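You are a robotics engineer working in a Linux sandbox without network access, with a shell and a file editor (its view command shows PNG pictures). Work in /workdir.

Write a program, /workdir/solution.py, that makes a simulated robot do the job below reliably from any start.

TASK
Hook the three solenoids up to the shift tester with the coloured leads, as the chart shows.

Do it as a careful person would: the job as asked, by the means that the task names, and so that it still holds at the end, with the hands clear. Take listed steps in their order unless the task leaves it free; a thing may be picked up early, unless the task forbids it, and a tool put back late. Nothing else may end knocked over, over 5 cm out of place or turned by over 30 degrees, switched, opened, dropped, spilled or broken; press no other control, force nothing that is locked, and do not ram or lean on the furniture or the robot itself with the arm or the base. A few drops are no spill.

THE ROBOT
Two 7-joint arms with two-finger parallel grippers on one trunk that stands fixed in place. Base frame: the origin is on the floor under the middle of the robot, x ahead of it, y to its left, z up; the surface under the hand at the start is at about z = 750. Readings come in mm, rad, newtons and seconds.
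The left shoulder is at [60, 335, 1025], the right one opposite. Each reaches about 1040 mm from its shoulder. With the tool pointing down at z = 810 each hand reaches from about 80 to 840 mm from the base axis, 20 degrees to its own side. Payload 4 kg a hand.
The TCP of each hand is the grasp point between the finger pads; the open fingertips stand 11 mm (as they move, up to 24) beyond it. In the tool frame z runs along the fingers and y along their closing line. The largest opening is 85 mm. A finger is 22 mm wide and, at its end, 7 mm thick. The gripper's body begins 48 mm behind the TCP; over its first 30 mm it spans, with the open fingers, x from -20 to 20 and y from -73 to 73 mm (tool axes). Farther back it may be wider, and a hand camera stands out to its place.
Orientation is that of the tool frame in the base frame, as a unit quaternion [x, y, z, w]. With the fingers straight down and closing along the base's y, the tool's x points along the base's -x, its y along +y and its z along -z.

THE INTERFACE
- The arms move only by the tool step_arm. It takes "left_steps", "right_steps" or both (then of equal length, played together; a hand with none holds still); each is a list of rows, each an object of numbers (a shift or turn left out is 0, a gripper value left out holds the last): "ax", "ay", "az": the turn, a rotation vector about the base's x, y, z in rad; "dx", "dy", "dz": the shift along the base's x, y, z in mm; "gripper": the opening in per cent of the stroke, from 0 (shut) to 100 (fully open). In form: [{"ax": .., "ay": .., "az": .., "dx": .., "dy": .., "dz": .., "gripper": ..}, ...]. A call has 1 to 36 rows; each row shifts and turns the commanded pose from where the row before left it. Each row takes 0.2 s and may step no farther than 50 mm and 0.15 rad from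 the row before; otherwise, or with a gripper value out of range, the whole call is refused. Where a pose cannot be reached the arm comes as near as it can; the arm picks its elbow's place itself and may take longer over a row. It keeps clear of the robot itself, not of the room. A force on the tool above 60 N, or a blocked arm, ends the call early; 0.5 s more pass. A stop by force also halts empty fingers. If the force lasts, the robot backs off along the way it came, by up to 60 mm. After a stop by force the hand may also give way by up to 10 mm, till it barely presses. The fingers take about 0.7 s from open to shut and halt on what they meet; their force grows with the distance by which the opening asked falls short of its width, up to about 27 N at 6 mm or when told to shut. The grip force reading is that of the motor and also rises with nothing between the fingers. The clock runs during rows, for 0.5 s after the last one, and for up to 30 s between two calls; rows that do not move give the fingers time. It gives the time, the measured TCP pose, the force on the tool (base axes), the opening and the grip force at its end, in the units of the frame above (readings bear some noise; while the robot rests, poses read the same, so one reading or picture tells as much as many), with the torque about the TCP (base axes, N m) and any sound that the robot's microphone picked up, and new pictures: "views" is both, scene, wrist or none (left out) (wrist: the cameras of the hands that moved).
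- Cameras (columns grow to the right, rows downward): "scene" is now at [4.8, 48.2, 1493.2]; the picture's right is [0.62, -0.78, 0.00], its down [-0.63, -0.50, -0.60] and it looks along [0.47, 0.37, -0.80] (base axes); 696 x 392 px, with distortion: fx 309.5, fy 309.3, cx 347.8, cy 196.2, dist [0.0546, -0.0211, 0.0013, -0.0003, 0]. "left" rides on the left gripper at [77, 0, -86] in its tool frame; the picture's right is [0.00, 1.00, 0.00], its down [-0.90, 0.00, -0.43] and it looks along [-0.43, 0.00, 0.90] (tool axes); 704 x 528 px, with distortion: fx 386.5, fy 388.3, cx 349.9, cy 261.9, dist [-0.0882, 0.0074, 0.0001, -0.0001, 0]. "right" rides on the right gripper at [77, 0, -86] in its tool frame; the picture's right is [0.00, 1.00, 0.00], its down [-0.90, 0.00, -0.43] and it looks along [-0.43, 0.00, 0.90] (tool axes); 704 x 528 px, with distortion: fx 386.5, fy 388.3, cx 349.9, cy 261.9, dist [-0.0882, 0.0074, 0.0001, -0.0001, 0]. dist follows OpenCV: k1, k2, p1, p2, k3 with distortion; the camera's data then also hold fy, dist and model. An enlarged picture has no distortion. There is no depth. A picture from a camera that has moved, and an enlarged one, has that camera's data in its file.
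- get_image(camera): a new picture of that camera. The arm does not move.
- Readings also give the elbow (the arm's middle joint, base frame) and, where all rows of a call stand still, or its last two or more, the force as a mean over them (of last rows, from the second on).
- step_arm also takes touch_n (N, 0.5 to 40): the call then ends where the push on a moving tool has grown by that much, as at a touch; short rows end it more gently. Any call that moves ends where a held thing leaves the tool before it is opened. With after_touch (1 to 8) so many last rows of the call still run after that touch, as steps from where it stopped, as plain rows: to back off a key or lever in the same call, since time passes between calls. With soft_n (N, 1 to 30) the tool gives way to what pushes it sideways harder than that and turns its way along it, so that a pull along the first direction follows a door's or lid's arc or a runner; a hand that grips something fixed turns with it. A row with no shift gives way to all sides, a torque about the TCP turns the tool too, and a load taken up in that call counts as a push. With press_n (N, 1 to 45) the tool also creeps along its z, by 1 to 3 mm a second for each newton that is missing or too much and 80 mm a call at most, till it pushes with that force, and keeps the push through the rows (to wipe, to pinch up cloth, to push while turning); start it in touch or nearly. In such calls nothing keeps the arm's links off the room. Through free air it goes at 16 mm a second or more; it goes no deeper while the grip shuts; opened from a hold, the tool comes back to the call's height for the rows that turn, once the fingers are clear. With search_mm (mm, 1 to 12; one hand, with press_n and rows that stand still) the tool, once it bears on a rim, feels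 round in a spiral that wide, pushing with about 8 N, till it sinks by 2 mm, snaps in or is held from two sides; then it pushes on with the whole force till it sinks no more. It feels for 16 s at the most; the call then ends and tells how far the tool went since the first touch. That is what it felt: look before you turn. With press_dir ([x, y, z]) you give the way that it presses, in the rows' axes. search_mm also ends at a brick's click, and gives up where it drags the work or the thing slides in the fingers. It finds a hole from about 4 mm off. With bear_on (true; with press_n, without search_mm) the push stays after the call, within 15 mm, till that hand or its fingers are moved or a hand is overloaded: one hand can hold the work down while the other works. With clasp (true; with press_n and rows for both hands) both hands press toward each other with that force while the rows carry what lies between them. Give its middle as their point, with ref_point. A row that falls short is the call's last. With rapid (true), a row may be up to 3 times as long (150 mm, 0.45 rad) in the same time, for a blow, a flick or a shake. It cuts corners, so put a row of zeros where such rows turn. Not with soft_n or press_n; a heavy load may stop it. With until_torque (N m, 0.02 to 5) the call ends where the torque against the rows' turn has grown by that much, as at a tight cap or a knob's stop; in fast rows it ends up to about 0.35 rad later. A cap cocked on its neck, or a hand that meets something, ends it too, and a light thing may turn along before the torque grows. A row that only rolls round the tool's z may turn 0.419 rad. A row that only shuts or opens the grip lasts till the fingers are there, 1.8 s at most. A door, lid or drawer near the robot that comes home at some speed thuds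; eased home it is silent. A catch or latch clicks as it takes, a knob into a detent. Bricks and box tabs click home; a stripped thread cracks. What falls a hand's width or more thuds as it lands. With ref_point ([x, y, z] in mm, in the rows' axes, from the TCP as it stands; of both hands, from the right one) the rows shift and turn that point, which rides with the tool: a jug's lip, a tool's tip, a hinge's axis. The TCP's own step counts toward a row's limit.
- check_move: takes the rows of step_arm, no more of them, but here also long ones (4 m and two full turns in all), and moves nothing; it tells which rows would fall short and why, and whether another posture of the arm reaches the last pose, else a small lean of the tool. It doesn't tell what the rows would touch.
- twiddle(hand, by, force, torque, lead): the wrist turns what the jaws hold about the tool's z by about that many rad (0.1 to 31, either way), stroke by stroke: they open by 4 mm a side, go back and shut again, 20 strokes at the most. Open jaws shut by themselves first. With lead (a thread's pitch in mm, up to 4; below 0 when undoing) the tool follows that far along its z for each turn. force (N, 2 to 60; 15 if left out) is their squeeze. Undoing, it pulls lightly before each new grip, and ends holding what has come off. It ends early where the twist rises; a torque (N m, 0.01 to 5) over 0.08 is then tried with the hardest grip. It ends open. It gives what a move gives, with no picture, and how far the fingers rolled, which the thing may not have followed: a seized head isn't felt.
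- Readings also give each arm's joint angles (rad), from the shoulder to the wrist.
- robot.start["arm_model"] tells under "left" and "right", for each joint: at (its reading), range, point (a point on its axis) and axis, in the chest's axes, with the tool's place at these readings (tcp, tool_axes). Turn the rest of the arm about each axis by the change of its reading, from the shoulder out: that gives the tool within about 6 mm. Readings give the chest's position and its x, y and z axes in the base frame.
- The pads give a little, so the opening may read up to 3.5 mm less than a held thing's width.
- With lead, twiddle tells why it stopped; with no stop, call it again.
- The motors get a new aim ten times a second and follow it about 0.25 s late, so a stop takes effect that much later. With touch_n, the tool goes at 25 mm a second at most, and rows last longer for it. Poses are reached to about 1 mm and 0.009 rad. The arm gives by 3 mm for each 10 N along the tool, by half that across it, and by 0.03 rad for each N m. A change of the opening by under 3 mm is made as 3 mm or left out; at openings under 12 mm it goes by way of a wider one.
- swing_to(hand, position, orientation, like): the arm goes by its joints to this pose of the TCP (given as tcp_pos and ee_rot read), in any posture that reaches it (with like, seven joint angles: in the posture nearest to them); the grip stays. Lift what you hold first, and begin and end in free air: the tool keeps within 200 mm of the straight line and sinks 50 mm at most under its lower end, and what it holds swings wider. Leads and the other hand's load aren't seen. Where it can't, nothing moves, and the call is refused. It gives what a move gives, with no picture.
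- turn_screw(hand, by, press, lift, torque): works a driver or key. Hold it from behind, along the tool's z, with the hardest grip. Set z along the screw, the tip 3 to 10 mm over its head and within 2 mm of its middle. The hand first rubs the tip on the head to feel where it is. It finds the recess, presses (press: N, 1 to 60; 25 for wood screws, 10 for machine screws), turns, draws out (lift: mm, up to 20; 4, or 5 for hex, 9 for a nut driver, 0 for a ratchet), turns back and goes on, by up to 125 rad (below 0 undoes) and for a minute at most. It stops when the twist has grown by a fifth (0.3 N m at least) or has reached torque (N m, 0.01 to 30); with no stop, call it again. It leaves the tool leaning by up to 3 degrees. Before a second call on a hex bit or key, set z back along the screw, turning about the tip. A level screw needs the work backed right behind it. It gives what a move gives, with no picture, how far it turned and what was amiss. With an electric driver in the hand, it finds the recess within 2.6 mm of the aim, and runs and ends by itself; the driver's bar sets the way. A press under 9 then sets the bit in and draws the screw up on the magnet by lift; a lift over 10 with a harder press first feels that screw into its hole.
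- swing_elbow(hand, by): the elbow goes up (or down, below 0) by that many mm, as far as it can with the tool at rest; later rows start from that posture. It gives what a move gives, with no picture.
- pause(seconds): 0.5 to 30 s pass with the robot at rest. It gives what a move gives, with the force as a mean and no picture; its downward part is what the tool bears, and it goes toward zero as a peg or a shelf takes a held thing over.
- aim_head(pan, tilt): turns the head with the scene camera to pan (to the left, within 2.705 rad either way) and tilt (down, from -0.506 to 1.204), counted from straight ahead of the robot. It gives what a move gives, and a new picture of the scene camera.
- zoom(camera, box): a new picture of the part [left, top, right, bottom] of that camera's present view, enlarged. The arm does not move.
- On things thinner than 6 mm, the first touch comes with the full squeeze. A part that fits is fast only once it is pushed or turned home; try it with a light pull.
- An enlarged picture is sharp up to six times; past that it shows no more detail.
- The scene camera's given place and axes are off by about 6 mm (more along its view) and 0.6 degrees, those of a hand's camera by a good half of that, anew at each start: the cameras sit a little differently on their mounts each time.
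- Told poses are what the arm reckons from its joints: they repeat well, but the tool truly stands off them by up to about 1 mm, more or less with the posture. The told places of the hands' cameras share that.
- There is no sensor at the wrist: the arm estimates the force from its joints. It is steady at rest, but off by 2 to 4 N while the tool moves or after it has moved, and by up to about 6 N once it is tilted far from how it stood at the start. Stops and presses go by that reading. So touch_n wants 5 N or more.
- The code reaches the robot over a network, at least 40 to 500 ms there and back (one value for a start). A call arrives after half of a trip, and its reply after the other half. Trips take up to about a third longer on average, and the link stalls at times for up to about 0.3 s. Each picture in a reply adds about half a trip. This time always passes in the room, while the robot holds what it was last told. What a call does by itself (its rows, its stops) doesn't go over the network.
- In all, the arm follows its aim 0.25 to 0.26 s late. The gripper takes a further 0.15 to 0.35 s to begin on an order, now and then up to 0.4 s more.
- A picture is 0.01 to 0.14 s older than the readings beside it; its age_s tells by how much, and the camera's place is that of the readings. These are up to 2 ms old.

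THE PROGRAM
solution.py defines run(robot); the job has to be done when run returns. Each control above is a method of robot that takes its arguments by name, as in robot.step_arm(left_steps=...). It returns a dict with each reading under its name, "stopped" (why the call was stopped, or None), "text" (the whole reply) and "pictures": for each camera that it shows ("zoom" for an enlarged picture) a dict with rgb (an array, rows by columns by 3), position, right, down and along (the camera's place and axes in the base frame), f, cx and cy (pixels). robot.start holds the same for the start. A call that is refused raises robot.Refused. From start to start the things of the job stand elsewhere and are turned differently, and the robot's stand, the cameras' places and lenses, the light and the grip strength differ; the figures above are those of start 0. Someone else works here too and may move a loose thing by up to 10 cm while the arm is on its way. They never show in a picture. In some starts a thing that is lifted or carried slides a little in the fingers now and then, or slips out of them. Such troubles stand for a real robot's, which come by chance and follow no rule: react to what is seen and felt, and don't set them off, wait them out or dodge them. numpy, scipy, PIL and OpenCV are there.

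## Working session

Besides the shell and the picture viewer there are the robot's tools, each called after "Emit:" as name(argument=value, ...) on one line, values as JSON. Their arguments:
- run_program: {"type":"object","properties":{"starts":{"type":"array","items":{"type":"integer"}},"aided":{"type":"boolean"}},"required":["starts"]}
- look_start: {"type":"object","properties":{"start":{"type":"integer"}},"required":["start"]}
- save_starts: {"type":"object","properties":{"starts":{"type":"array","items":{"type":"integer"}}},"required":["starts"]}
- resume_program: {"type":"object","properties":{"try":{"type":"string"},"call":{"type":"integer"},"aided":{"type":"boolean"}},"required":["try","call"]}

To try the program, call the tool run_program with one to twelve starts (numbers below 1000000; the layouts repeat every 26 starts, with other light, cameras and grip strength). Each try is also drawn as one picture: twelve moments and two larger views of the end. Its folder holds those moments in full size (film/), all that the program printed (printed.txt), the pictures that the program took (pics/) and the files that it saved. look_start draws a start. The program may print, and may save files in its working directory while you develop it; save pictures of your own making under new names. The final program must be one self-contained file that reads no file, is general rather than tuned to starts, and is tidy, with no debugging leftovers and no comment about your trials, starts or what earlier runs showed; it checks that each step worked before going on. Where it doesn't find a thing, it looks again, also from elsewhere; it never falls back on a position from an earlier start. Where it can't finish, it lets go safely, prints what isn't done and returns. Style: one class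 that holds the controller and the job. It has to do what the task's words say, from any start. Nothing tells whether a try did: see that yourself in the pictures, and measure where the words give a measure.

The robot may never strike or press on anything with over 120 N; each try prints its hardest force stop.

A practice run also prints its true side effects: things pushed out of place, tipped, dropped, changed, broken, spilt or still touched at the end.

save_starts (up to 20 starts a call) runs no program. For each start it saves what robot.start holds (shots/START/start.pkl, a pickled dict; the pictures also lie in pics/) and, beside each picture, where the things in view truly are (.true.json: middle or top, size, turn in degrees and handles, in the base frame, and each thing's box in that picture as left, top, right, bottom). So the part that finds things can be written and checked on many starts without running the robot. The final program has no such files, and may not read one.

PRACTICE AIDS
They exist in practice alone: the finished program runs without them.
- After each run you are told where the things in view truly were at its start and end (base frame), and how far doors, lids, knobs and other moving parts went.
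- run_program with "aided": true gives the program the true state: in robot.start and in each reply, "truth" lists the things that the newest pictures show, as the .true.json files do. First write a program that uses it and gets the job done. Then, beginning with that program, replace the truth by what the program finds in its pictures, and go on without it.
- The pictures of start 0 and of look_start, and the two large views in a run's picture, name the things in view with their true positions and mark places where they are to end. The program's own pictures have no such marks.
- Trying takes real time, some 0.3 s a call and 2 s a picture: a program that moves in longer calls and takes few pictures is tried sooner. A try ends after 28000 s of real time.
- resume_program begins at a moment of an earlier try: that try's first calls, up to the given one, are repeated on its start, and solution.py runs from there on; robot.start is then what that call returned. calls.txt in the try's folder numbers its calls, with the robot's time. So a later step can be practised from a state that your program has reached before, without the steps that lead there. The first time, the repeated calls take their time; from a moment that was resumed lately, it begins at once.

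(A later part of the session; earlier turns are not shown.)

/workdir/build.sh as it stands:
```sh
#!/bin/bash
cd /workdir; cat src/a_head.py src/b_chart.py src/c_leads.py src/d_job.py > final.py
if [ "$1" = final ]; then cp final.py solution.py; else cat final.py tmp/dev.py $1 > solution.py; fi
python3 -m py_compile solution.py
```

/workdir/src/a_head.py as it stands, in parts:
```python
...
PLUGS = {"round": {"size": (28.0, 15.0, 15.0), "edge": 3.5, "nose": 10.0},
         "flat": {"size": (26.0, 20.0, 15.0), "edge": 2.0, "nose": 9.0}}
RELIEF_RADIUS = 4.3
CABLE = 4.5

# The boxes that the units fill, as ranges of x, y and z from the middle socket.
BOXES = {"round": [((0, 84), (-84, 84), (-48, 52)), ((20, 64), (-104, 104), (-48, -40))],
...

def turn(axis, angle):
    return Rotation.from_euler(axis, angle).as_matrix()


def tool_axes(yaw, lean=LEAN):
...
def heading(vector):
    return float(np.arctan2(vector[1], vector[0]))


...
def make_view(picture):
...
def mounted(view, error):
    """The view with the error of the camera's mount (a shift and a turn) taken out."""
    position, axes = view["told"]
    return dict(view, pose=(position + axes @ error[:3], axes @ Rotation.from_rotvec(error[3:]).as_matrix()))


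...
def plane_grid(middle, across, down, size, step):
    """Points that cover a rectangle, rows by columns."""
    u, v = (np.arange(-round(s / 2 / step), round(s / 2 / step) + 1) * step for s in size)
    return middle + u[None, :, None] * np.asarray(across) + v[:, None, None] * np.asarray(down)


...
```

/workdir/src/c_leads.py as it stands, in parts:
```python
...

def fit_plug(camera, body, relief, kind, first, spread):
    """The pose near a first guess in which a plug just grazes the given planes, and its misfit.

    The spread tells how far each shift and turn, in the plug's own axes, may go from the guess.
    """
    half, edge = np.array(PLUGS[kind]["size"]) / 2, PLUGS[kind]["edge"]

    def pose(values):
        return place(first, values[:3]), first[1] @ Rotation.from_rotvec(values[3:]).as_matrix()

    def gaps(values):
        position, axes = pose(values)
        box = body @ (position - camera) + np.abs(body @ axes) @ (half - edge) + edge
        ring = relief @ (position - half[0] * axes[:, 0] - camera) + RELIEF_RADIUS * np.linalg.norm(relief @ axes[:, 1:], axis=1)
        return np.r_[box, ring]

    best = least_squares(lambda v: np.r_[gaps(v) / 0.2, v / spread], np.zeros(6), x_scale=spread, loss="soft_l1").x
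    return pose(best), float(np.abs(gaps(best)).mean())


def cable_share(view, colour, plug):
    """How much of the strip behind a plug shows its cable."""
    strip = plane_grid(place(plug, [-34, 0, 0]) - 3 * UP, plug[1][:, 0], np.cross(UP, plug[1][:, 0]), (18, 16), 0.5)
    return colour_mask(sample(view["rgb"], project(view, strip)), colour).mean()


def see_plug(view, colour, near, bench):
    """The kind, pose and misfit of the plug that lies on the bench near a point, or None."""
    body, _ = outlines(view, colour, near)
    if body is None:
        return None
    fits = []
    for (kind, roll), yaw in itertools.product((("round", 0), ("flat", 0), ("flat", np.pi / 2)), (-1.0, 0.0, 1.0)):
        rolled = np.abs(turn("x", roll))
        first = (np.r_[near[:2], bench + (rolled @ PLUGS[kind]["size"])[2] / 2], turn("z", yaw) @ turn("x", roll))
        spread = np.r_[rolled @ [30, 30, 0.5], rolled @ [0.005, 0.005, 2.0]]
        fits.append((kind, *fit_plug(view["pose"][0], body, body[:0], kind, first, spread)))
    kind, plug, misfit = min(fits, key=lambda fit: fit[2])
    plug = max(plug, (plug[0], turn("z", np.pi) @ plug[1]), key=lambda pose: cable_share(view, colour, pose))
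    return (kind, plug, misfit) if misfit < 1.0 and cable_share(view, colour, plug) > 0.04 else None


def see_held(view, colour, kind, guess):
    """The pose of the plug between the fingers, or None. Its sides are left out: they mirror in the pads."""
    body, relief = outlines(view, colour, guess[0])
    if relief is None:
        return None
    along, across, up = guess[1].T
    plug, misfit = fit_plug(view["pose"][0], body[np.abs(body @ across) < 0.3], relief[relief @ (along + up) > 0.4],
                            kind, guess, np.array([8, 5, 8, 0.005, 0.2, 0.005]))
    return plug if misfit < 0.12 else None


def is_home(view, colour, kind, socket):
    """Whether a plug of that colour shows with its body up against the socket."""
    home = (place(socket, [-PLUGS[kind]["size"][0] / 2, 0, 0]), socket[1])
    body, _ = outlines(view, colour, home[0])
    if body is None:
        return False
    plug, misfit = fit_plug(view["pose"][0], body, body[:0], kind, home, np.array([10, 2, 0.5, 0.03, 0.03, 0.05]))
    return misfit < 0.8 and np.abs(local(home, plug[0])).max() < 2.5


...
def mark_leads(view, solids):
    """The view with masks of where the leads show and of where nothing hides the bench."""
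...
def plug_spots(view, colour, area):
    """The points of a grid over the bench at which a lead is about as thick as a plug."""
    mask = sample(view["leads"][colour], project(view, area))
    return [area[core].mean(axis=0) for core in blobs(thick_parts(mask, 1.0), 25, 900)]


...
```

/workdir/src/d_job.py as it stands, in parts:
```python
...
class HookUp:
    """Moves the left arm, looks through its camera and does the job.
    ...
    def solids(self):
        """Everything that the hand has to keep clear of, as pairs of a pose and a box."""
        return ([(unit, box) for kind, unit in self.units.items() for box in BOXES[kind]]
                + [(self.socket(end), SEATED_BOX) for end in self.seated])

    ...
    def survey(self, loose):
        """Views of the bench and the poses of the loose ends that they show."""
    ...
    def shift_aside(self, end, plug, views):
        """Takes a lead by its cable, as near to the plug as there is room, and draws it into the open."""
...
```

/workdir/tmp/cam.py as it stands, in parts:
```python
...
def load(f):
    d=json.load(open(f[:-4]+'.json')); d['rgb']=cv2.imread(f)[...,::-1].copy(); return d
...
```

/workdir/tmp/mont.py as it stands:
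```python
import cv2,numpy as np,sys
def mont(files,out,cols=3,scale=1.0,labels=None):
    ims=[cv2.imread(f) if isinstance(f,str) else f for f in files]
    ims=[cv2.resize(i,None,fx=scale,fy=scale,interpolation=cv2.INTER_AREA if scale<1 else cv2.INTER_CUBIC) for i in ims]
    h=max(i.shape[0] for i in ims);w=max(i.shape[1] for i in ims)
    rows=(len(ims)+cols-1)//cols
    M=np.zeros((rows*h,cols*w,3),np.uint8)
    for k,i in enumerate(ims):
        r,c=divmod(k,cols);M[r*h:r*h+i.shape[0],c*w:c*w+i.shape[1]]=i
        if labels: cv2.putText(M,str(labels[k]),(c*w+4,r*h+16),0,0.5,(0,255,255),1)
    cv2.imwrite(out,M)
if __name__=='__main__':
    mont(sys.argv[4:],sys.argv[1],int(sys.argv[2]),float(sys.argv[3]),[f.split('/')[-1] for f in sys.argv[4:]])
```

View /workdir/runs/013_start15/film.png

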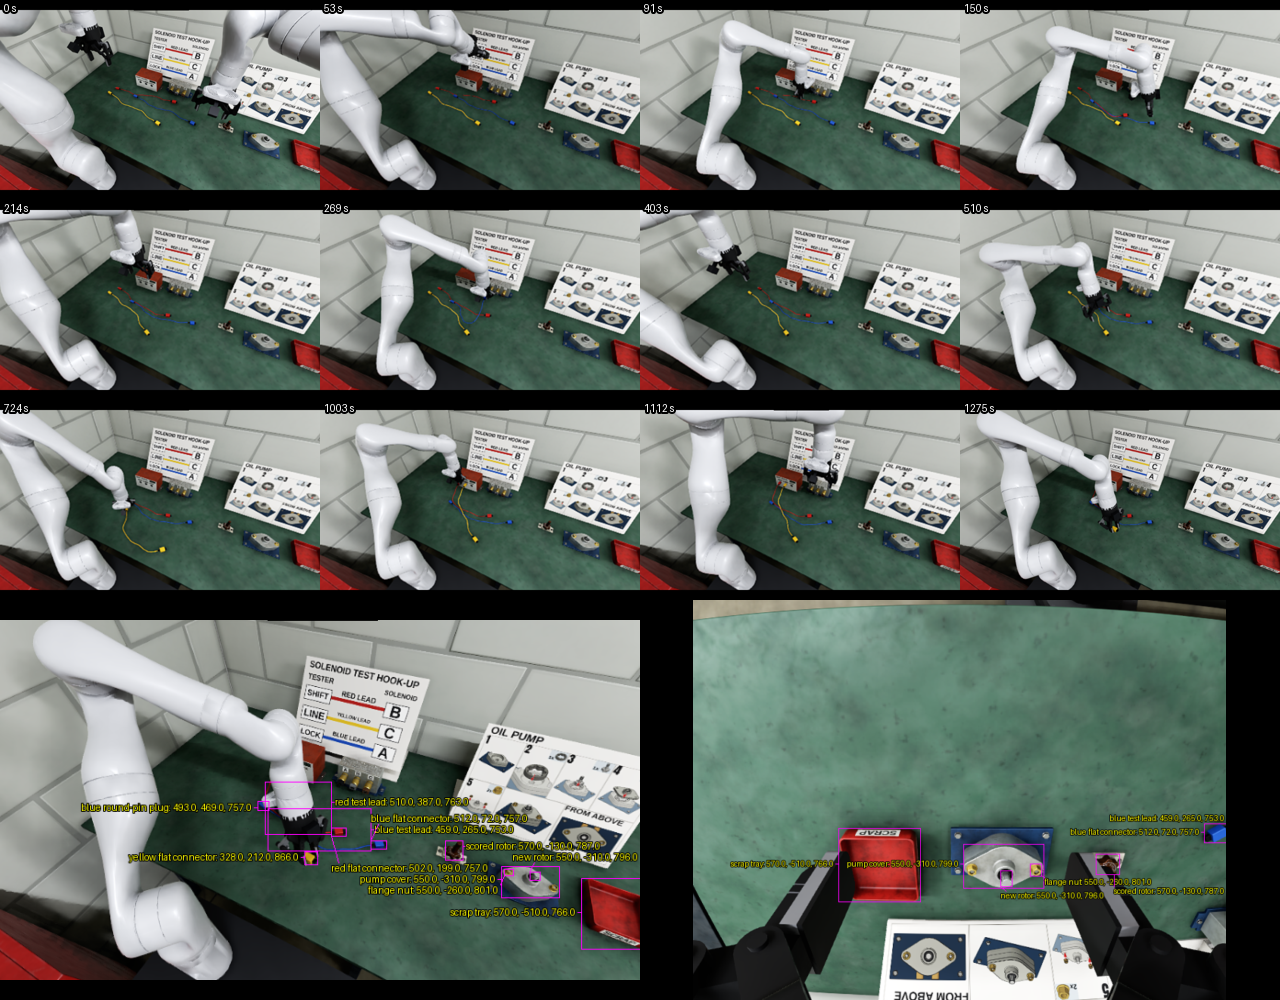

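```bash
cd /workdir && grep -n "push_home\|=== step" runs/013_start15/log.txt | cut -c1-200; awk '/> push_home/,/< plug_in/' runs/013_start15/log.txt | grep -v '^ *T ' | cut -c1-150 | head -90; tail -22 runs/013_start15/log.txt | cut -c1-200
```

```text
83:=== step at call 22 seated [] cpu 10
109:=== step at call 37 seated [] cpu 29
175:=== step at call 65 seated [] cpu 56
241:=== step at call 93 seated [] cpu 74
299:=== step at call 120 seated [] cpu 100
365:=== step at call 148 seated [] cpu 123
431:=== step at call 176 seated [] cpu 142
495:=== step at call 202 seated [] cpu 163
552:  > push_home <[659.4, 445.7, 797.1] ypr[0.01, 0.0, 0.0]> round <[-2.7, 0.4, 21.3] ypr[3.141, -0.257, -3.141]> (0, 0)
573:  < push_home True
577:=== step at call 248 seated [('yellow', 'round')] cpu 189
643:=== step at call 276 seated [('yellow', 'round')] cpu 202
709:=== step at call 304 seated [('yellow', 'round')] cpu 213
762:  > push_home <[659.0, 490.5, 797.4] ypr[0.01, 0.0, 0.0]> round <[-2.7, -0.3, 21.7] ypr[3.141, -0.183, 3.141]> (0, 0)
783:  < push_home True
787:=== step at call 346 seated [('red', 'round'), ('yellow', 'round')] cpu 229
853:=== step at call 374 seated [('red', 'round'), ('yellow', 'round')] cpu 247
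919:=== step at call 402 seated [('red', 'round'), ('yellow', 'round')] cpu 261
  > push_home <[659.4, 445.7, 797.1] ypr[0.01, 0.0, 0.0]> round <[-2.7, 0.4, 21.3] ypr[3.141, -0.257, -3.141]> (0, 0)
    #227 747s p[618.3, 445.4, 816.7] F[0.8, -0.1, -0.3] w14.7/43.6 
    #228 748s p[622.5, 444.7, 816.9] F[0.5, 0.5, 0.7] w14.7/44.2 
    #229 750s p[625.0, 444.8, 817.0] F[0.2, -1.1, -0.7] w14.7/44.2 
    #230 751s p[626.7, 444.4, 817.0] F[0.4, -0.1, -0.5] w14.7/44.0 
    #231 752s p[627.7, 445.1, 816.9] F[1.6, -0.2, 0.0] w14.7/43.6 
    #232 753s p[628.7, 445.0, 816.8] F[-0.6, 0.8, -0.1] w14.7/43.6 
    #233 754s p[629.3, 445.0, 816.7] F[-0.7, -0.2, -0.8] w14.7/43.6 
    #234 755s p[630.4, 445.0, 816.8] F[-3.8, -0.9, -0.2] w14.7/43.7 
    #235 756s p[630.9, 445.0, 816.8] F[-4.4, -1.0, 0.4] w14.7/44.0 
    #236 757s p[631.1, 445.0, 816.8] F[-4.9, -1.2, -0.6] w14.7/43.8 
    #237 758s p[632.3, 445.2, 816.8] F[-6.8, -1.6, 0.2] w14.7/43.4 
    #238 759s p[632.5, 445.1, 816.8] F[-7.4, -0.3, 0.5] w14.7/44.1 
    #239 760s p[632.7, 445.3, 817.0] F[-9.8, -0.6, 0.4] w14.7/43.9 
    #240 761s p[633.2, 445.3, 817.0] F[-11.2, -1.2, 0.3] w14.7/43.3 
    #241 762s p[634.0, 445.3, 817.0] F[-14.0, -0.5, 1.4] w14.7/43.9 
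    #242 764s p[634.1, 445.3, 817.1] F[-14.3, -0.2, 0.1] w14.7/43.8 
    #243 764s p[634.5, 445.4, 817.1] F[-15.6, -0.7, 1.0] w14.7/44.3 
    #244 766s p[638.5, 445.3, 816.9] F[-10.4, -0.8, -1.6] w14.7/43.9  heard: snap
    #245 766s p[638.4, 445.2, 816.7] F[-2.6, 0.1, -3.9] w14.7/43.8 
    #246 768s p[638.3, 445.2, 816.7] F[0.5, 0.0, -5.8] w14.7/43.6 
  < push_home True
  #247 770s p[638.4, 445.3, 816.8] F[0.0, 0.1, -0.6] w21.6/0.1 
  #248 772s p[631.7, 445.2, 849.4] F[1.0, -0.5, 0.0] w21.6/0.1 
< plug_in True
  > push_home <[659.0, 490.5, 797.4] ypr[0.01, 0.0, 0.0]> round <[-2.7, -0.3, 21.7] ypr[3.141, -0.183, 3.141]> (0, 0)
    #325 982s p[620.0, 490.4, 818.2] F[0.1, -0.3, 0.4] w14.7/43.8 
    #326 983s p[623.0, 490.8, 818.6] F[0.7, -0.7, 0.2] w14.7/43.5 
    #327 985s p[626.3, 490.4, 817.8] F[0.6, -1.2, 1.5] w14.7/43.6 
    #328 986s p[627.1, 490.8, 817.4] F[-1.2, -0.4, -0.1] w14.7/43.9 
    #329 987s p[628.4, 490.7, 817.5] F[-0.7, -0.1, -0.8] w14.7/44.0 
    #330 988s p[629.9, 490.9, 817.9] F[0.1, 0.3, -1.5] w14.7/44.3 
    #331 989s p[630.7, 490.3, 817.8] F[-0.4, -0.9, -0.9] w14.7/43.8 
    #332 990s p[631.2, 490.4, 817.8] F[-1.8, -1.7, -1.0] w14.7/44.3 
    #333 991s p[632.2, 490.2, 817.8] F[-2.9, -1.1, 0.6] w14.7/44.2 
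    #334 992s p[632.6, 490.2, 817.9] F[-3.8, -1.2, 1.0] w14.7/43.6 
    #335 993s p[632.9, 490.3, 818.0] F[-6.9, -2.2, 2.0] w14.7/43.9 
    #336 994s p[633.8, 490.1, 818.0] F[-6.7, -1.5, 2.3] w14.7/44.3 
    #337 995s p[634.2, 490.1, 818.1] F[-8.5, -1.6, 1.6] w14.7/43.9 
    #338 996s p[634.9, 490.1, 818.2] F[-10.5, -2.0, 2.3] w14.7/43.8 
    #339 997s p[635.3, 490.1, 818.2] F[-12.2, -2.6, 3.6] w14.7/43.7 
    #340 998s p[635.3, 490.3, 818.0] F[-13.1, -2.0, 4.0] w14.7/43.6 
    #341 999s p[635.7, 490.4, 818.0] F[-14.5, -2.1, 5.0] w14.7/43.9 
    #342 1000s p[639.7, 490.1, 818.1] F[-8.8, -2.2, 2.8] w14.7/44.5  heard: snap
    #343 1002s p[639.6, 490.1, 817.9] F[-1.9, -1.9, 0.4] w14.7/43.2 
    #344 1003s p[639.6, 490.1, 817.9] F[1.2, -1.3, -2.9] w14.7/43.5 
  < push_home True
  #345 1005s p[639.7, 490.1, 818.1] F[0.7, -0.8, 1.3] w21.6/0.0 
  #346 1006s p[633.0, 490.3, 849.7] F[1.4, -1.0, 0.9] w21.6/0.0 
< plug_in True
      fit <[0.4, 0.1, -0.9] ypr[0.0, 0.008, -0.0]> 0.03
    < see_held <[609.2, 170.3, 795.8] ypr[0.006, 0.01, -0.0]>
    #424 zoom 
      T red round-pin plug [646.0, 490.0, 798.0] -90.0 90 
      T red flat connector [502.0, 199.0, 757.0] -150.0 90 
      T yellow round-pin plug [646.0, 445.0, 798.0] -90.0 90 
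      T yellow flat connector [608.0, 170.0, 796.0] -90.0 90 
      T blue round-pin plug [493.0, 469.0, 757.0] -15.0 90 
      T blue flat connector [512.0, 72.0, 757.0] -147.0 90
    socket 0.95 [-0.    0.58  0.24]
  < take_aim (<[659.8, 171.1, 797.1] ypr[0.008, 0.0, 0.0]>, <[-2.3, 0.1, 20.0] ypr[3.141, -0.268, -3.141]>)
  > carry <[330.2, 214.0, 796.1] ypr[1.118, 0.259, -3.14]> 20.00
    #425 1254s p[602.1, 170.3, 837.5] F[0.3, -0.3, -3.1] w20.0/43.4 
    #426 1266s p[360.7, 176.4, 836.2] F[5.9, 4.7, -0.4] w20.0/43.6 stopped in row 8 (left hand): the force on the tool changed by as much as was asked; the commanded pose now li
  < carry False
  > lay_down <[330.2, 214.0, 776.1] ypr[1.118, 0.259, -3.14]> 20.00
    #427 1270s p[328.7, 212.2, 778.2] F[2.1, -1.5, 2.1] w20.0/43.8 
    #428 1272s p[328.6, 212.2, 778.2] F[2.0, -1.5, 2.0] w28.0/1.2 
  < lay_down None
  #429 1273s p[328.6, 212.2, 778.2] F[2.1, -1.6, 2.0] w28.0/1.3 
< plug_in False
#430 1275s p[328.4, 211.6, 888.2] F[0.6, 1.1, 1.0] w28.0/0.5 
```

```bash
cd /workdir && grep -v '^ *T ' runs/013_start11/log.txt | grep -v '^ *#' | cut -c1-190 | sed -n 6,90p
```

```text
< find_wiring True
=== step at call 22 seated [] cpu 10
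> survey 
< survey ((view, view, view), {('blue', 'flat'):<[604.3, 179.3, 773.6] ypr[-1.666, -0.007, 0.002]>, ('blue', 'round'):<[612.4, 586.9, 772.7] ypr[1.625, 0.103, -0.027]>, ('yellow', 'flat'):<[
> shift_aside (blue, flat) <[604.3, 179.3, 773.6] ypr[-1.666, -0.007, 0.002]>
  > open_place (blue, flat) <[604.3, 179.3, 773.6] ypr[-1.666, -0.007, 0.002]> <[646.5, 322.1, 771.3] ypr[-1.674, 0.0, -3.142]>
  < open_place <[624.0, 361.1, 771.3] ypr[-2.374, 0.0, -3.142]>
  > take <[646.5, 322.1, 771.3] ypr[-1.674, 0.0, -3.142]> 4.50
  < take True
  > lay_down <[624.0, 361.1, 771.3] ypr[-2.374, 0.0, -3.142]> 4.50
  < lay_down None
< shift_aside True
=== step at call 37 seated [] cpu 80
> survey 
< survey ((view, view, view), {('blue', 'flat'):<[586.0, 219.5, 776.6] ypr[-1.477, -0.003, 0.001]>, ('blue', 'round'):<[608.6, 622.1, 774.7] ypr[1.997, 0.027, -0.001]>, ('yellow', 'flat'):<[
> shift_aside (blue, round) <[608.6, 622.1, 774.7] ypr[1.997, 0.027, -0.001]>
  > open_place (blue, round) <[608.6, 622.1, 774.7] ypr[1.997, 0.027, -0.001]> <[621.9, 353.8, 771.3] ypr[-2.108, 0.0, -3.142]>
  < open_place <[583.0, 331.3, 771.3] ypr[-1.408, 0.0, 3.142]>
  > take <[621.9, 353.8, 771.3] ypr[-2.108, 0.0, -3.142]> 4.50
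  < take True
  > lay_down <[583.0, 331.3, 771.3] ypr[-1.408, 0.0, 3.142]> 4.50
  < lay_down None
< shift_aside True
=== step at call 53 seated [] cpu 149
> survey 
< survey ((view, view, view), {('blue', 'flat'):<[585.9, 199.5, 773.0] ypr[-1.388, -0.003, 0.005]>, ('blue', 'round'):<[600.5, 605.2, 782.2] ypr[1.415, -0.003, -0.0]>, ('yellow', 'flat'):<[4
> shift_aside (blue, round) <[600.5, 605.2, 782.2] ypr[1.415, -0.003, -0.0]>
  > open_place (blue, round) <[600.5, 605.2, 782.2] ypr[1.415, -0.003, -0.0]> <[619.4, 577.0, 771.3] ypr[-1.825, 0.0, -3.142]>
  < open_place <[550.1, 617.0, 771.3] ypr[-1.825, 0.0, -3.142]>
  > take <[619.4, 577.0, 771.3] ypr[-1.825, 0.0, -3.142]> 4.50
  < take True
  > lay_down <[550.1, 617.0, 771.3] ypr[-1.825, 0.0, -3.142]> 4.50
  < lay_down None
< shift_aside True
=== step at call 69 seated [] cpu 226
> survey 
< survey ((view, view, view, view), {('blue', 'flat'):<[582.4, 238.7, 776.5] ypr[-1.471, -0.004, 0.003]>, ('blue', 'round'):<[549.3, 650.5, 779.6] ypr[1.54, -0.002, 0.003]>, ('yellow', 'flat
> look_closely (blue, flat) <[582.4, 238.7, 776.5] ypr[-1.471, -0.004, 0.003]>
< look_closely (None, None)
> look_closely (blue, round) <[549.3, 650.5, 779.6] ypr[1.54, -0.002, 0.003]>
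< look_closely (None, None)
> look_closely (yellow, flat) <[454.3, 178.7, 787.3] ypr[-1.58, -0.001, -0.006]>
< look_closely (None, None)
> look_closely (yellow, round) <[463.5, 588.6, 784.6] ypr[1.556, 0.002, -0.01]>
< look_closely (None, None)
> look_closely (red, flat) <[646.1, 85.9, 774.6] ypr[-1.322, 0.003, -0.003]>
< look_closely (None, None)
> look_closely (red, round) <[540.3, 485.5, 773.0] ypr[1.85, 0.001, -0.002]>
< look_closely (None, None)
> shift_aside (blue, flat) <[582.4, 238.7, 776.5] ypr[-1.471, -0.004, 0.003]>
< shift_aside False
> shift_aside (blue, round) <[549.3, 650.5, 779.6] ypr[1.54, -0.002, 0.003]>
  > open_place (blue, round) <[549.3, 650.5, 779.6] ypr[1.54, -0.002, 0.003]> <[558.0, 612.5, 771.3] ypr[-1.621, 0.0, -3.142]>
  < open_place <[519.0, 635.0, 771.3] ypr[-1.621, 0.0, -3.142]>
  > take <[558.0, 612.5, 771.3] ypr[-1.621, 0.0, -3.142]> 4.50
  < take True
  > lay_down <[519.0, 635.0, 771.3] ypr[-1.621, 0.0, -3.142]> 4.50
  < lay_down None
< shift_aside True
=== step at call 99 seated [] cpu 310
> survey 
< survey ((view, view, view), {('blue', 'flat'):<[584.6, 264.4, 771.7] ypr[-1.343, 0.002, 0.004]>, ('blue', 'round'):<[505.8, 666.9, 781.1] ypr[1.648, 0.005, -0.001]>, ('yellow', 'flat'):<[4
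> shift_aside (red, flat) <[648.0, 89.2, 770.2] ypr[-1.346, 0.001, -0.002]>
< shift_aside False
> look_closely (blue, flat) <[584.6, 264.4, 771.7] ypr[-1.343, 0.002, 0.004]>
< look_closely (None, None)
> look_closely (blue, round) <[505.8, 666.9, 781.1] ypr[1.648, 0.005, -0.001]>
< look_closely (None, None)
> look_closely (yellow, flat) <[455.1, 177.9, 785.4] ypr[-1.567, -0.002, -0.009]>
< look_closely (None, None)
> look_closely (yellow, round) <[443.2, 578.4, 801.4] ypr[1.536, 0.001, -0.004]>
< look_closely (None, None)
> look_closely (red, round) <[530.0, 482.1, 775.4] ypr[1.982, -0.002, -0.002]>
< look_closely (None, None)
> shift_aside (blue, flat) <[584.6, 264.4, 771.7] ypr[-1.343, 0.002, 0.004]>
  > open_place (blue, flat) <[584.6, 264.4, 771.7] ypr[-1.343, 0.002, 0.004]> <[536.1, 531.1, 771.3] ypr[-1.186, 0.0, -3.142]>
  < open_place <[581.1, 531.1, 771.3] ypr[-1.886, 0.0, -3.142]>
  > take <[536.1, 531.1, 771.3] ypr[-1.186, 0.0, -3.142]> 4.50
  < take True
  > lay_down <[581.1, 531.1, 771.3] ypr[-1.886, 0.0, -3.142]> 4.50
  < lay_down None
< shift_aside True
=== step at call 125 seated [] cpu 394
> survey 
< survey ((view, view, view), {('blue', 'flat'):<[582.3, 250.2, 776.8] ypr[-1.41, -0.005, 0.001]>, ('blue', 'round'):<[532.2, 662.0, 781.3] ypr[1.993, -0.001, -0.0]>, ('yellow', 'flat'):<[45
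```

```bash
cd /workdir && cat tmp/common.py && cat tmp/t4.py && ls runs/013_start11 | head -30 && ls runs/013_start11/pics | head -40 && head -c 900 runs/013_start11/pics/$(ls runs/013_start11/pics | grep json | sed -n 16p)
```

```text
import sys,glob,pickle,os,json; sys.path.insert(0,'/workdir/tmp'); sys.path.insert(0,'/workdir')
import numpy as np,cv2
from cam import load
import final as S
from mont import mont
np.set_printoptions(precision=2,suppress=True,linewidth=170)
def files(d): return [f for f in sorted(glob.glob(f'{d}/pics/*.png')) if '000_' not in f]
def draw_body(view,pose,kind,im=None,col=(255,255,255)):
    from scipy.spatial import ConvexHull
    e=S.PLUGS[kind]['edge']; h=np.array(S.PLUGS[kind]['size'])/2-e
    g=np.random.default_rng(0).normal(size=(600,3)); g/=np.linalg.norm(g,axis=1,keepdims=True)
    P=(S.corners([(-a,a) for a in h])[:,None]+e*g).reshape(-1,3)
    px=S.project(view,S.place(pose,P)); hull=px[ConvexHull(px).vertices]
    if im is None: im=view['rgb'][...,::-1].copy()
    cv2.polylines(im,[np.round(hull*16).astype(np.int32)],True,col,1,cv2.LINE_AA,4)
    return im
from common import *
import re,time
from scipy.optimize import least_squares
C=pickle.load(open('tmp/cal11.pkl','rb'))
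D={'round':[],'flat':[]}
for s in (7,9,11,13,14,15):
    fs=[f for f in files(f'runs/011_start{s}') if 'zoom' in f][-6:]
    L=[l for l in open(f'runs/011_start{s}/printed.txt') if re.match('(red|yellow|blue) ',l)]
    m,u=C[s]; bench=(u['round'][0][2]+u['flat'][0][2])/2-48
    for f,l in zip(fs,L):
        col,kind=l.split()[:2]; kind=kind[:5].strip('-'); c=np.array(re.search(r'\[(.*?)\]',l)[1].split(),float); yaw=float(l.split(']')[1].split()[0])
        v=S.mounted(S.make_view(load(f)),m); cam=v['pose'][0]
        b,r=S.outlines(v,col,c)
        first=(np.r_[c[:2],bench+7.5],S.turn('z',yaw))
        p,e=S.fit_plug(cam,b,np.zeros((0,3)),kind,first,np.array([20,20,.01,.001,.001,.5]))
        r=np.zeros((0,3)) if r is None else r[r@p[1][:,0]>.35]
        D[kind].append((cam,b,r,p,list(S.COLOURS).index(col)))
for kind in D:
    def f(x,show=False):
        R=[]
        for i,(cam,n,r,p,ci) in enumerate(D[kind]):
            d=x[6+3*i:9+3*i]; pos=p[0]+[d[0],d[1],0]; ax=S.turn('z',d[2])@p[1]
            R.append(n@(pos-cam)+np.abs(n@ax)@(np.r_[x[0],S.PLUGS[kind]['size'][1:]]/2-x[1])+x[1]+x[2+ci])
            R.append(r@(pos-x[0]/2*ax[:,0]-cam)+x[5]*np.linalg.norm(r@ax[:,1:],axis=1)-x[2+ci])
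            if show and i<3: print(R[-1]); print(R[-2][::2])
        return np.concatenate(R)
    r=least_squares(f,np.r_[27,2,0,0,0,4,np.zeros(3*len(D[kind]))],loss='soft_l1',f_scale=.1); print(kind,r.x[:6],np.abs(r.fun).mean()); f(r.x,True)
ims=[]
for f,kind in (('runs/005_start0/pics/020_zoom.png','round'),('runs/005_start0/pics/024_zoom.png','round'),('runs/005_start0/pics/026_zoom.png','round'),('runs/007_start0/pics/049_zoom.png','flat'),('runs/007_start0/pics/066_zoom.png','flat'),('runs/007_start0/pics/086_zoom.png','flat')):
    v=S.make_view(load(f)); cam,ax=v['pose']
    Rc=np.array([[0,1,0],[-.9009,0,-.4341],[-.4341,0,.9009]]).T; R=ax@Rc.T; tcp=cam-R@[77,0,-86]
    Rp=R@S.FINGERS_DOWN.T@S.turn('y',.26); first=(tcp+2*Rp[:,0]+20*R[:,2],Rp)
    b,r=S.outlines(v,'blue',first[0]); b=b[np.abs(b@Rp[:,1])<.3]; r=r[r@(Rp[:,0]+Rp[:,2])>.4]
    p,e=S.fit_plug(cam,b,r,kind,first,np.array([8,5,8,.01,.2,.01]))
    p1,e1=S.fit_plug(cam,b,r,kind,first,np.array([8,5,8,.01,.001,.01]))
    print(f[-12:],S.local(first,p[0]),round((first[1].T@p[1])[2,0],3),round(e,3),'|',S.local(first,p1[0]),round(e1,3))
    im=draw_body(v,p,kind); ims.append(im[::-1,::-1][30:500,150:550].copy())
mont(ims,'tmp/v.png',6,.8)
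calls.txt
film
film.png
log.txt
pics
printed.txt
solution.py
state_022.pkl
state_037.pkl
state_053.pkl
state_069.pkl
state_099.pkl
state_125.pkl
state_151.pkl
state_177.pkl
state_195.pkl
state_232.pkl
state_261.pkl
state_297.pkl
state_327.pkl
state_355.pkl
000_left.json
000_left.png
000_right.json
000_right.png
000_scene.json
000_scene.png
005_left.json
005_left.png
007_zoom.json
007_zoom.png
010_zoom.json
010_zoom.png
013_zoom.json
013_zoom.png
015_zoom.json
015_zoom.png
018_zoom.json
018_zoom.png
020_zoom.json
020_zoom.png
023_zoom.json
023_zoom.png
025_zoom.json
025_zoom.png
028_zoom.json
028_zoom.png
030_left.json
030_left.png
033_left.json
033_left.png
036_left.json
036_left.png
051_left.json
051_left.png
054_left.json
054_left.png
057_left.json
057_left.png
071_left.json
071_left.png
{"position": [404.9, 159.5, 1134.7], "right": [-0.0017, 1.0, 0.0021], "down": [0.854, 0.0004, 0.5204], "along": [0.5204, 0.0027, -0.854], "f": 386.5, "cx": 349.9, "cy": 261.9, "fy": 388.3, "dist": [-0.0882, 0.0074, 0.0001, -0.0001, 0], "model": "radial", "age_s": 0.031}
```

```bash
cd /workdir && ls -l --time-style=full-iso runs/013_start11/ runs/013_start15 | awk '{print $7,$9}' | cut -c1-8,19- ; nproc; free -g | head -2; head -5 runs/013_start11/calls.txt | cut -c1-200
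```

```text
 
 
00:00:00 calls.txt
11:19:06 film
00:00:00 film.png
11:17:50 log.txt
11:16:58 pics
11:17:50 printed.txt
10:27:28 solution.py
10:28:41 state_022.pkl
10:31:40 state_037.pkl
10:34:51 state_053.pkl
10:38:17 state_069.pkl
10:42:55 state_099.pkl
10:47:03 state_125.pkl
10:50:31 state_151.pkl
10:53:58 state_177.pkl
10:56:26 state_195.pkl
10:59:48 state_232.pkl
11:03:03 state_261.pkl
11:07:57 state_297.pkl
11:11:21 state_327.pkl
11:14:30 state_355.pkl
 
 
 
00:00:00 calls.txt
11:05:10 film
00:00:00 film.png
11:04:13 log.txt
11:03:18 pics
11:04:13 printed.txt
10:27:28 solution.py
10:28:47 state_022.pkl
10:30:27 state_037.pkl
10:33:41 state_065.pkl
10:36:13 state_093.pkl
10:38:51 state_120.pkl
10:41:42 state_148.pkl
10:44:52 state_176.pkl
10:47:50 state_202.pkl
10:50:50 state_248.pkl
10:53:02 state_276.pkl
10:55:00 state_304.pkl
10:57:01 state_346.pkl
10:59:16 state_374.pkl
11:01:23 state_402.pkl
2
               total        used        free      shared  buff/cache   available
Mem:               3           0           3           0           0           3
1 2.6 s step_arm
2 12.7 s swing_to
3 14.3 s step_arm
4 14.5 s get_image
5 17.4 s step_arm
```

```bash
cd /workdir && for d in runs/010_* runs/011_*; do echo $d $(ls -l --time-style=full-iso $d/pics/*.json | grep -v 000_ | awk '{print substr($7,1,8)}' | sort | sed -n '1p;$p' | tr '\n' ' ') $(tail -1 $d/calls.txt | cut -c1-20); done; ps aux --sort=-%cpu | head -5 | cut -c1-150
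```

```text
runs/010_start0 00:00:00 00:00:00 8 26.9 s zoom
runs/010_start1 00:00:00 00:00:00 8 26.5 s zoom
runs/010_start10 00:00:00 00:00:00 8 24.9 s zoom
runs/010_start12 00:00:00 00:00:00 8 22.5 s zoom
runs/010_start17 00:00:00 00:00:00 8 25.8 s zoom
runs/010_start20 00:00:00 00:00:00 8 23.1 s zoom
runs/010_start22 00:00:00 00:00:00 8 26.7 s zoom
runs/010_start24 00:00:00 00:00:00 8 22.9 s zoom
runs/010_start3 00:00:00 00:00:00 8 26.8 s zoom
runs/010_start4 00:00:00 00:00:00 8 22.9 s zoom
runs/010_start6 00:00:00 00:00:00 8 23.7 s zoom
runs/010_start8 00:00:00 00:00:00 8 21.7 s zoom
runs/011_start11 00:00:00 00:00:00 41 92.3 s zoom
runs/011_start13 00:00:00 00:00:00 41 91.6 s zoom
runs/011_start14 00:00:00 00:00:00 41 89.0 s zoom
runs/011_start15 00:00:00 00:00:00 41 99.9 s zoom
runs/011_start2 00:00:00 00:00:00 74 116.9 s zoom
runs/011_start5 00:00:00 00:00:00 74 137.5 s zoom
runs/011_start7 00:00:00 00:00:00 41 96.5 s zoom
runs/011_start9 00:00:00 00:00:00 95 176.3 s zoom
USER       PID %CPU %MEM    VSZ   RSS TTY      STAT START   TIME COMMAND
agent     3094  3.0  0.0   5800  3108 ?        S    11:21   0:00 bash /dev/fd/3
root      2697  0.5  0.0      0     0 ?        I    10:23   0:18 [kdamond.0]
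root         1  0.5  0.3  67300 13296 ?        S<Ll 09:10   0:40 /process_api --firecracker-init --addr 0.0.0.0:2024 --max-ws-buffer-size 32768 --bloc
```

```bash
cd /workdir && for d in runs/010_* runs/011_*; do echo $d $(ls -l --time-style=full-iso $d/printed.txt $d/solution.py | awk '{print substr($7,1,8)}' | tr '\n' ' ') $(tail -1 $d/calls.txt | cut -c1-20); done
```

```text
runs/010_start0 09:51:50 09:51:19 8 26.9 s zoom
runs/010_start1 09:51:55 09:51:20 8 26.5 s zoom
runs/010_start10 09:52:36 09:52:06 8 24.9 s zoom
runs/010_start12 09:52:42 09:52:15 8 22.5 s zoom
runs/010_start17 09:52:42 09:52:12 8 25.8 s zoom
runs/010_start20 09:52:14 09:51:45 8 23.1 s zoom
runs/010_start22 09:52:19 09:51:49 8 26.7 s zoom
runs/010_start24 09:52:15 09:51:46 8 22.9 s zoom
runs/010_start3 09:52:41 09:52:11 8 26.8 s zoom
runs/010_start4 09:51:49 09:51:22 8 22.9 s zoom
runs/010_start6 09:51:53 09:51:23 8 23.7 s zoom
runs/010_start8 09:52:10 09:51:42 8 21.7 s zoom
runs/011_start11 10:05:34 10:03:32 41 92.3 s zoom
runs/011_start13 10:05:51 10:03:56 41 91.6 s zoom
runs/011_start14 10:05:51 10:03:58 41 89.0 s zoom
runs/011_start15 10:06:06 10:03:59 41 99.9 s zoom
runs/011_start2 10:06:26 10:03:33 74 116.9 s zoom
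runs/011_start5 10:06:52 10:03:59 74 137.5 s zoom
runs/011_start7 10:05:39 10:03:33 41 96.5 s zoom
runs/011_start9 10:07:23 10:03:33 95 176.3 s zoom
```

```bash
cd /workdir && cat > tmp/t6.py <<'E'
from common import *
import cProfile,pstats,time
st=pickle.load(open('runs/013_start11/state_022.pkl','rb'))
class R: start=pickle.load(open(glob.glob('shots/*/start.pkl')[0],'rb'))
J=S.HookUp(R); J.__dict__.update(st)
fs=iter(['030','033','036'])
J.travel=lambda *a:True
J.look=lambda *a:S.mounted(S.make_view(load(f'runs/013_start11/pics/{next(fs)}_left.png')),J.mount)
pr=cProfile.Profile(); pr.enable()
views,plugs=J.survey(list(J.wiring))
for e,p in plugs.items(): print(e,p[0],S.heading(p[1][:,0]))
J.take=lambda *a:False
J.shift_aside(('blue','flat'),plugs['blue','flat'],views)
pr.disable(); pstats.Stats(pr).sort_stats('cumtime').print_stats('final',22)
E
python3 tmp/t6.py 2>&1 | cut -c1-140; env | grep -i thread
```

```text
('red', 'round') [569.15 486.91 777.71] 1.7387229362059238
('yellow', 'round') [458.26 572.16 781.21] 1.5825490016015524
('blue', 'round') [612.36 586.91 772.72] 1.6247914591220922
('red', 'flat') [647.85  89.22 769.74] -1.476032704439058
('yellow', 'flat') [453.89 180.2  775.62] -1.6628177071638794
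('blue', 'flat') [604.32 179.28 773.56] -1.6657032760410542
         29771836 function calls (29738643 primitive calls) in 110.963 seconds

   Ordered by: cumulative time
   List reduced from 443 to 54 due to restriction <'final'>
   List reduced from 54 to 22 due to restriction <22>

   ncalls  tottime  percall  cumtime  percall filename:lineno(function)
        1    0.001    0.001  109.958  109.958 /workdir/final.py:719(survey)
       29    0.017    0.001  108.310    3.735 /workdir/final.py:449(see_plug)
      216    0.008    0.000  107.721    0.499 /workdir/final.py:423(fit_plug)
   234670    2.073    0.000   47.654    0.000 /workdir/final.py:439(<lambda>)
   234886   11.664    0.000   38.597    0.000 /workdir/final.py:433(gaps)
   235102    9.505    0.000   12.432    0.000 /workdir/final.py:430(pose)
   235500    2.741    0.000    2.956    0.000 /workdir/final.py:68(place)
      988    1.348    0.001    1.819    0.002 /workdir/final.py:137(project)
        9    0.019    0.002    1.456    0.162 /workdir/final.py:505(plug_spots)
        1    0.001    0.001    1.003    1.003 /workdir/final.py:765(shift_aside)
      291    0.025    0.000    0.573    0.002 /workdir/final.py:511(filled)
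        1    0.017    0.017    0.504    0.504 /workdir/final.py:781(open_place)
       29    0.016    0.001    0.455    0.016 /workdir/final.py:390(outlines)
        1    0.033    0.033    0.426    0.426 /workdir/final.py:556(cable_spots)
      432    0.003    0.000    0.415    0.001 /workdir/final.py:793(<genexpr>)
     1143    0.351    0.000    0.352    0.000 /workdir/final.py:73(local)
       86    0.003    0.000    0.214    0.002 /workdir/final.py:188(blobs)
     1846    0.005    0.000    0.178    0.000 /workdir/final.py:159(sample)
      100    0.062    0.001    0.132    0.001 /workdir/final.py:195(colour_mask)
     9938    0.027    0.000    0.101    0.000 /workdir/final.py:563(<genexpr>)
        3    0.003    0.001    0.096    0.032 /workdir/final.py:493(mark_leads)
     1326    0.060    0.000    0.081    0.000 /workdir/final.py:51(turn)
```

```bash
cd /workdir && grep -A7 -E "#(102|112|129|139) zoom" runs/013_start15/log.txt | grep -E "zoom|blue round"; cat tmp/v.py; ls runs/013_start15/pics | grep zoom.png | tr '\n' ' '
```

```text
  #102 zoom 
      T blue round-pin plug [503.0, 467.0, 757.0] -6.0 90 
    #112 zoom 
      T blue round-pin plug [611.0, 400.0, 801.0] -89.0 93 
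  #129 zoom 
      T blue round-pin plug [500.0, 472.0, 760.0] -15.0 91 
    #139 zoom 
      T blue round-pin plug [607.0, 400.0, 801.0] -89.0 92 
import sys,cv2,glob
sys.path.insert(0,'/workdir/tmp')
from mont import mont
# v.py rundir cols scale nums...
d=sys.argv[1]; cols=int(sys.argv[2]); sc=float(sys.argv[3])
fs=[]
for n in sys.argv[4:]:
    fs+= [f for f in sorted(glob.glob(f'{d}/pics/{n}*.png')) if 'scene' not in f or 'scene' in n]
ims=[cv2.imread(f) if 'scene' in f else cv2.imread(f)[::-1,::-1].copy() for f in fs]
mont(ims,'/workdir/tmp/v.png',cols,sc,[f.split('/')[-1] for f in fs])
007_zoom.png 010_zoom.png 013_zoom.png 015_zoom.png 018_zoom.png 020_zoom.png 023_zoom.png 025_zoom.png 028_zoom.png 062_zoom.png 075_zoom.png 076_zoom.png 097_zoom.png 110_zoom.png 111_zoom.png 131_zoom.png 142_zoom.png 162_zoom.png 173_zoom.png 174_zoom.png 193_zoom.png 204_zoom.png 205_zoom.png 224_zoom.png 235_zoom.png 236_zoom.png 256_zoom.png 267_zoom.png 268_zoom.png 300_zoom.png 311_zoom.png 312_zoom.png 330_zoom.png 341_zoom.png 342_zoom.png 360_zoom.png 370_zoom.png 371_zoom.png 403_zoom.png 414_zoom.png 415_zoom.png 433_zoom.png 443_zoom.png 444_zoom.png 462_zoom.png 464_zoom.png 475_zoom.png 476_zoom.png 
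```

```bash
cd /workdir && python3 tmp/v.py runs/013_start15 3 0.6 131 142 162 173 075 076
```

```text
(no output)
```

View /workdir/tmp/v.png

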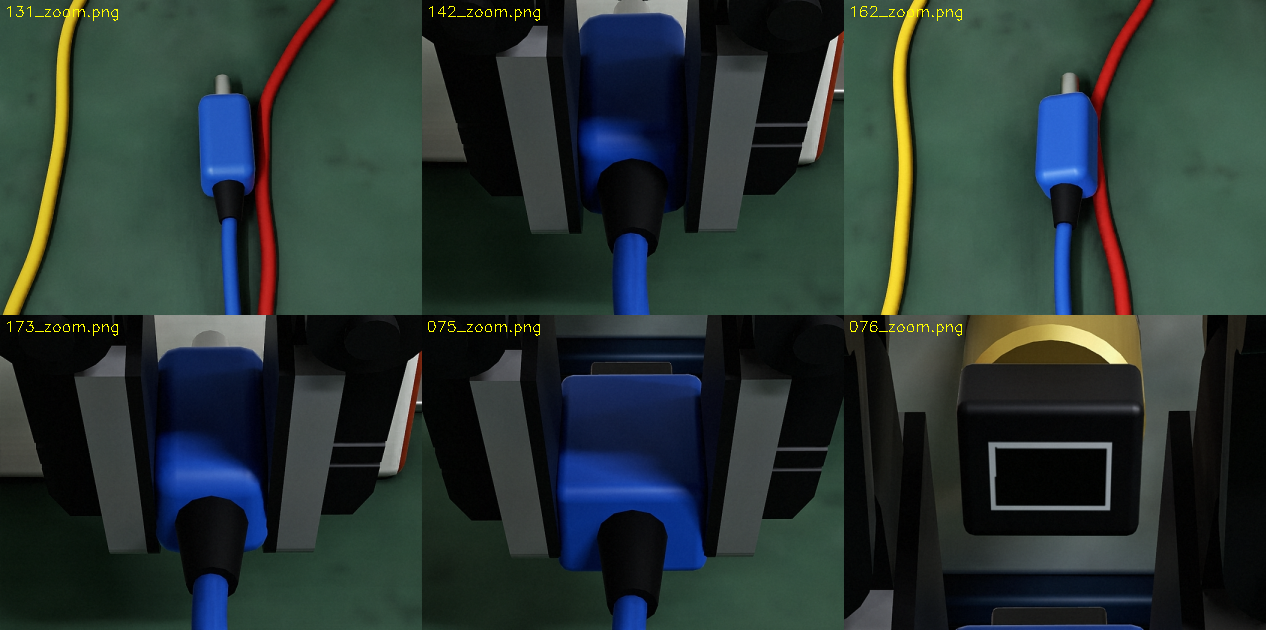

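```bash
cd /workdir && cp -r src tmp/src_v1 && python3 - <<'E'
import re
p='src/c_leads.py'; s=open(p).read()
a=s.index('def fit_plug('); b=s.index('def cable_share(')
s=s[:a]+'''def fit_plug(camera, body, relief, kind, near, choices, spread):
    """The pose in which a plug best grazes the given planes, and its misfit.

    Its axes are one of the choices. The spread tells how far it may lie from the near point
    along x, y and z, and how much too thick it may show.
    """
    half, edge = np.array(PLUGS[kind]["size"]) / 2, PLUGS[kind]["edge"]
    ring = relief @ choices
    reach = np.hstack([np.abs(body @ choices) @ (half - edge) + edge,
                       RELIEF_RADIUS * np.linalg.norm(ring[..., 1:], axis=2) - half[0] * ring[..., 0]])
    normals = np.vstack([body, relief])
    first = (reach + normals @ (near - camera)) / GRAZE
    slopes = np.column_stack([normals, np.ones(len(normals))]) * spread / GRAZE
    weights = np.ones_like(first)
    for _ in range(12):
        weighted = weights[:, None] * slopes.T
        values = -np.linalg.solve(weighted @ slopes + np.eye(4), weighted @ first[..., None])[..., 0]
        gaps = first + values @ slopes.T
        weights = 1 / np.hypot(1, gaps)
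    best = np.argmin(2 * np.hypot(1, gaps).sum(axis=1) + np.sum(values ** 2, axis=1))
    return (near + (values[best] * spread)[:3], choices[best]), GRAZE * float(np.abs(gaps[best]).mean())


'''+s[b:]
a=s.index('    fits = []\n    for (kind, roll), yaw'); b=s.index('    kind, plug, misfit = min(fits')
s=s[:a]+'''    fits = []
    for kind, roll in (("round", 0), ("flat", 0), ("flat", np.pi / 2)):
        height = (np.abs(turn("x", roll)) @ PLUGS[kind]["size"])[2]
        choices = turn("z", np.arange(0, np.pi, 0.02)) @ turn("x", roll)
        fits.append((kind, *fit_plug(view["pose"][0], body, body[:0], kind, np.r_[near[:2], bench + height / 2],
                                     choices, [30, 30, 0.01, 0.1])))
'''+s[b:]
s=s.replace('''    plug, misfit = fit_plug(view["pose"][0], body[np.abs(body @ across) < 0.3], relief[relief @ (along + up) > 0.4],
                            kind, guess, np.array([8, 5, 8, 0.005, 0.2, 0.005]))
''','''    body, relief = body[np.abs(body @ across) < 0.3], relief[relief @ (along + up) > 0.4]
    choices = guess[1] @ turn("y", np.arange(-0.3, 0.3, 0.005))
    plug, misfit = fit_plug(view["pose"][0], body, relief, kind, guess[0], choices, [8, 8, 8, 0.001])
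''')
s=s.replace('''    plug, misfit = fit_plug(view["pose"][0], body, body[:0], kind, home, np.array([10, 2, 0.5, 0.03, 0.03, 0.05]))
''','''    choices = home[1] @ turn("z", np.arange(-0.1, 0.1, 0.01))
    plug, misfit = fit_plug(view["pose"][0], body, body[:0], kind, home[0], choices, [10, 2, 0.1, 0.05])
''')
open(p,'w').write(s)
p='src/a_head.py'; s=open(p).read()
s=s.replace('''def turn(axis, angle):
    return Rotation.from_euler(axis, angle).as_matrix()
''','''def turn(axis, angle):
    """The rotation matrix about "x", "y" or "z"; several angles give several matrices."""
    return Rotation.from_rotvec(np.multiply.outer(angle, np.eye(3)["xyz".index(axis)])).as_matrix()
''')
s=s.replace('CABLE = 4.5\n','CABLE = 4.5\nGRAZE = 0.2                  # how closely an outline follows a plug\n')
open(p,'w').write(s)
E
./build.sh
cat > tmp/t7.py <<'E'
from common import *
import re,time
# all plug fits on the survey and close pictures of a run against the truth logged
d=sys.argv[1]
st=pickle.load(open(sorted(glob.glob(d+'/state_*.pkl'))[0],'rb'))
class R: start=pickle.load(open(glob.glob('shots/*/start.pkl')[0],'rb'))
J=S.HookUp(R); J.__dict__.update(st)
print({k:u[0] for k,u in J.units.items()},J.bench)
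front=np.r_[np.mean([u[0][:2] for u in J.units.values()],axis=0),J.bench]
area=S.plane_grid(front+[-150,0,8],[1,0,0],[0,1,0],(560,960),1.0)
for n in sys.argv[2:]:
    t=time.process_time()
    v=S.mark_leads(S.mounted(S.make_view(load(glob.glob(f'{d}/pics/{n}_*.png')[0])),J.mount),J.solids())
    for c in S.COLOURS:
        for near in S.plug_spots(v,c,area):
            r=S.see_plug(v,c,near,J.bench)
            print(n,c,near[:2],r and (r[0],r[1][0],round(np.degrees(S.heading(r[1][1][:,0]))-90),round(r[2],2)))
    print(time.process_time()-t)
E
python3 tmp/t7.py runs/013_start11 030 033 036
```

```text
{'round': array([659.52, 445.43, 795.86]), 'flat': array([659.47, 215.79, 795.74])} 747.802790368451
030 red [659.38  79.12] ('flat', array([659.13,  80.22, 755.3 ]), -175, 0.26)
030 red [649.83 206.13] None
030 red [613.85 307.45] None
030 red [582.08 495.97] ('round', array([582.38, 496.07, 755.3 ]), 10, 0.16)
030 yellow [463.54 164.04] ('flat', array([463.71, 165.43, 755.3 ]), -181, 0.24)
030 yellow [463.85 201.93] None
030 yellow [472.61 329.73] None
030 yellow [454.49 419.47] None
030 yellow [464.64 529.64] None
030 yellow [465.15 557.07] None
030 yellow [466.4  589.75] ('flat', array([465.25, 587.05, 757.8 ]), 3, 0.3)
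030 blue [614.63 178.21] ('flat', array([614.82, 178.55, 755.3 ]), -185, 0.35)
030 blue [623.97 598.64] ('round', array([624.54, 598.47, 755.3 ]), 1, 0.37)
1.264516082
033 red [592.16 416.28] None
033 red [582.3  494.36] ('round', array([582.51, 494.99, 755.3 ]), 9, 0.23)
033 yellow [464.12 159.67] ('flat', array([463.61, 163.08, 755.3 ]), -184, 0.41)
033 yellow [466.77 261.34] None
033 yellow [464.21 372.27] None
033 yellow [457.28 483.14] None
033 yellow [465.77 588.51] ('round', array([465.83, 588.51, 755.3 ]), -1, 0.31)
033 blue [622.13 545.29] None
033 blue [623.53 597.75] ('round', array([624.24, 597.9 , 755.3 ]), 1, 0.21)
0.8321378589999999
036 red [658.58  81.54] ('flat', array([658.62,  82.2 , 755.3 ]), -173, 0.3)
036 red [650.43 202.61] None
036 red [638.44 256.3 ] None
036 red [582.09 496.76] ('round', array([582.17, 496.28, 755.3 ]), 12, 0.38)
036 yellow [463.88 166.99] ('flat', array([463.65, 166.7 , 755.3 ]), -181, 0.18)
036 blue [614.4  180.51] ('flat', array([612.9 , 180.07, 757.8 ]), -184, 0.29)
036 blue [624.38 592.43] None
0.8218241650000002
```

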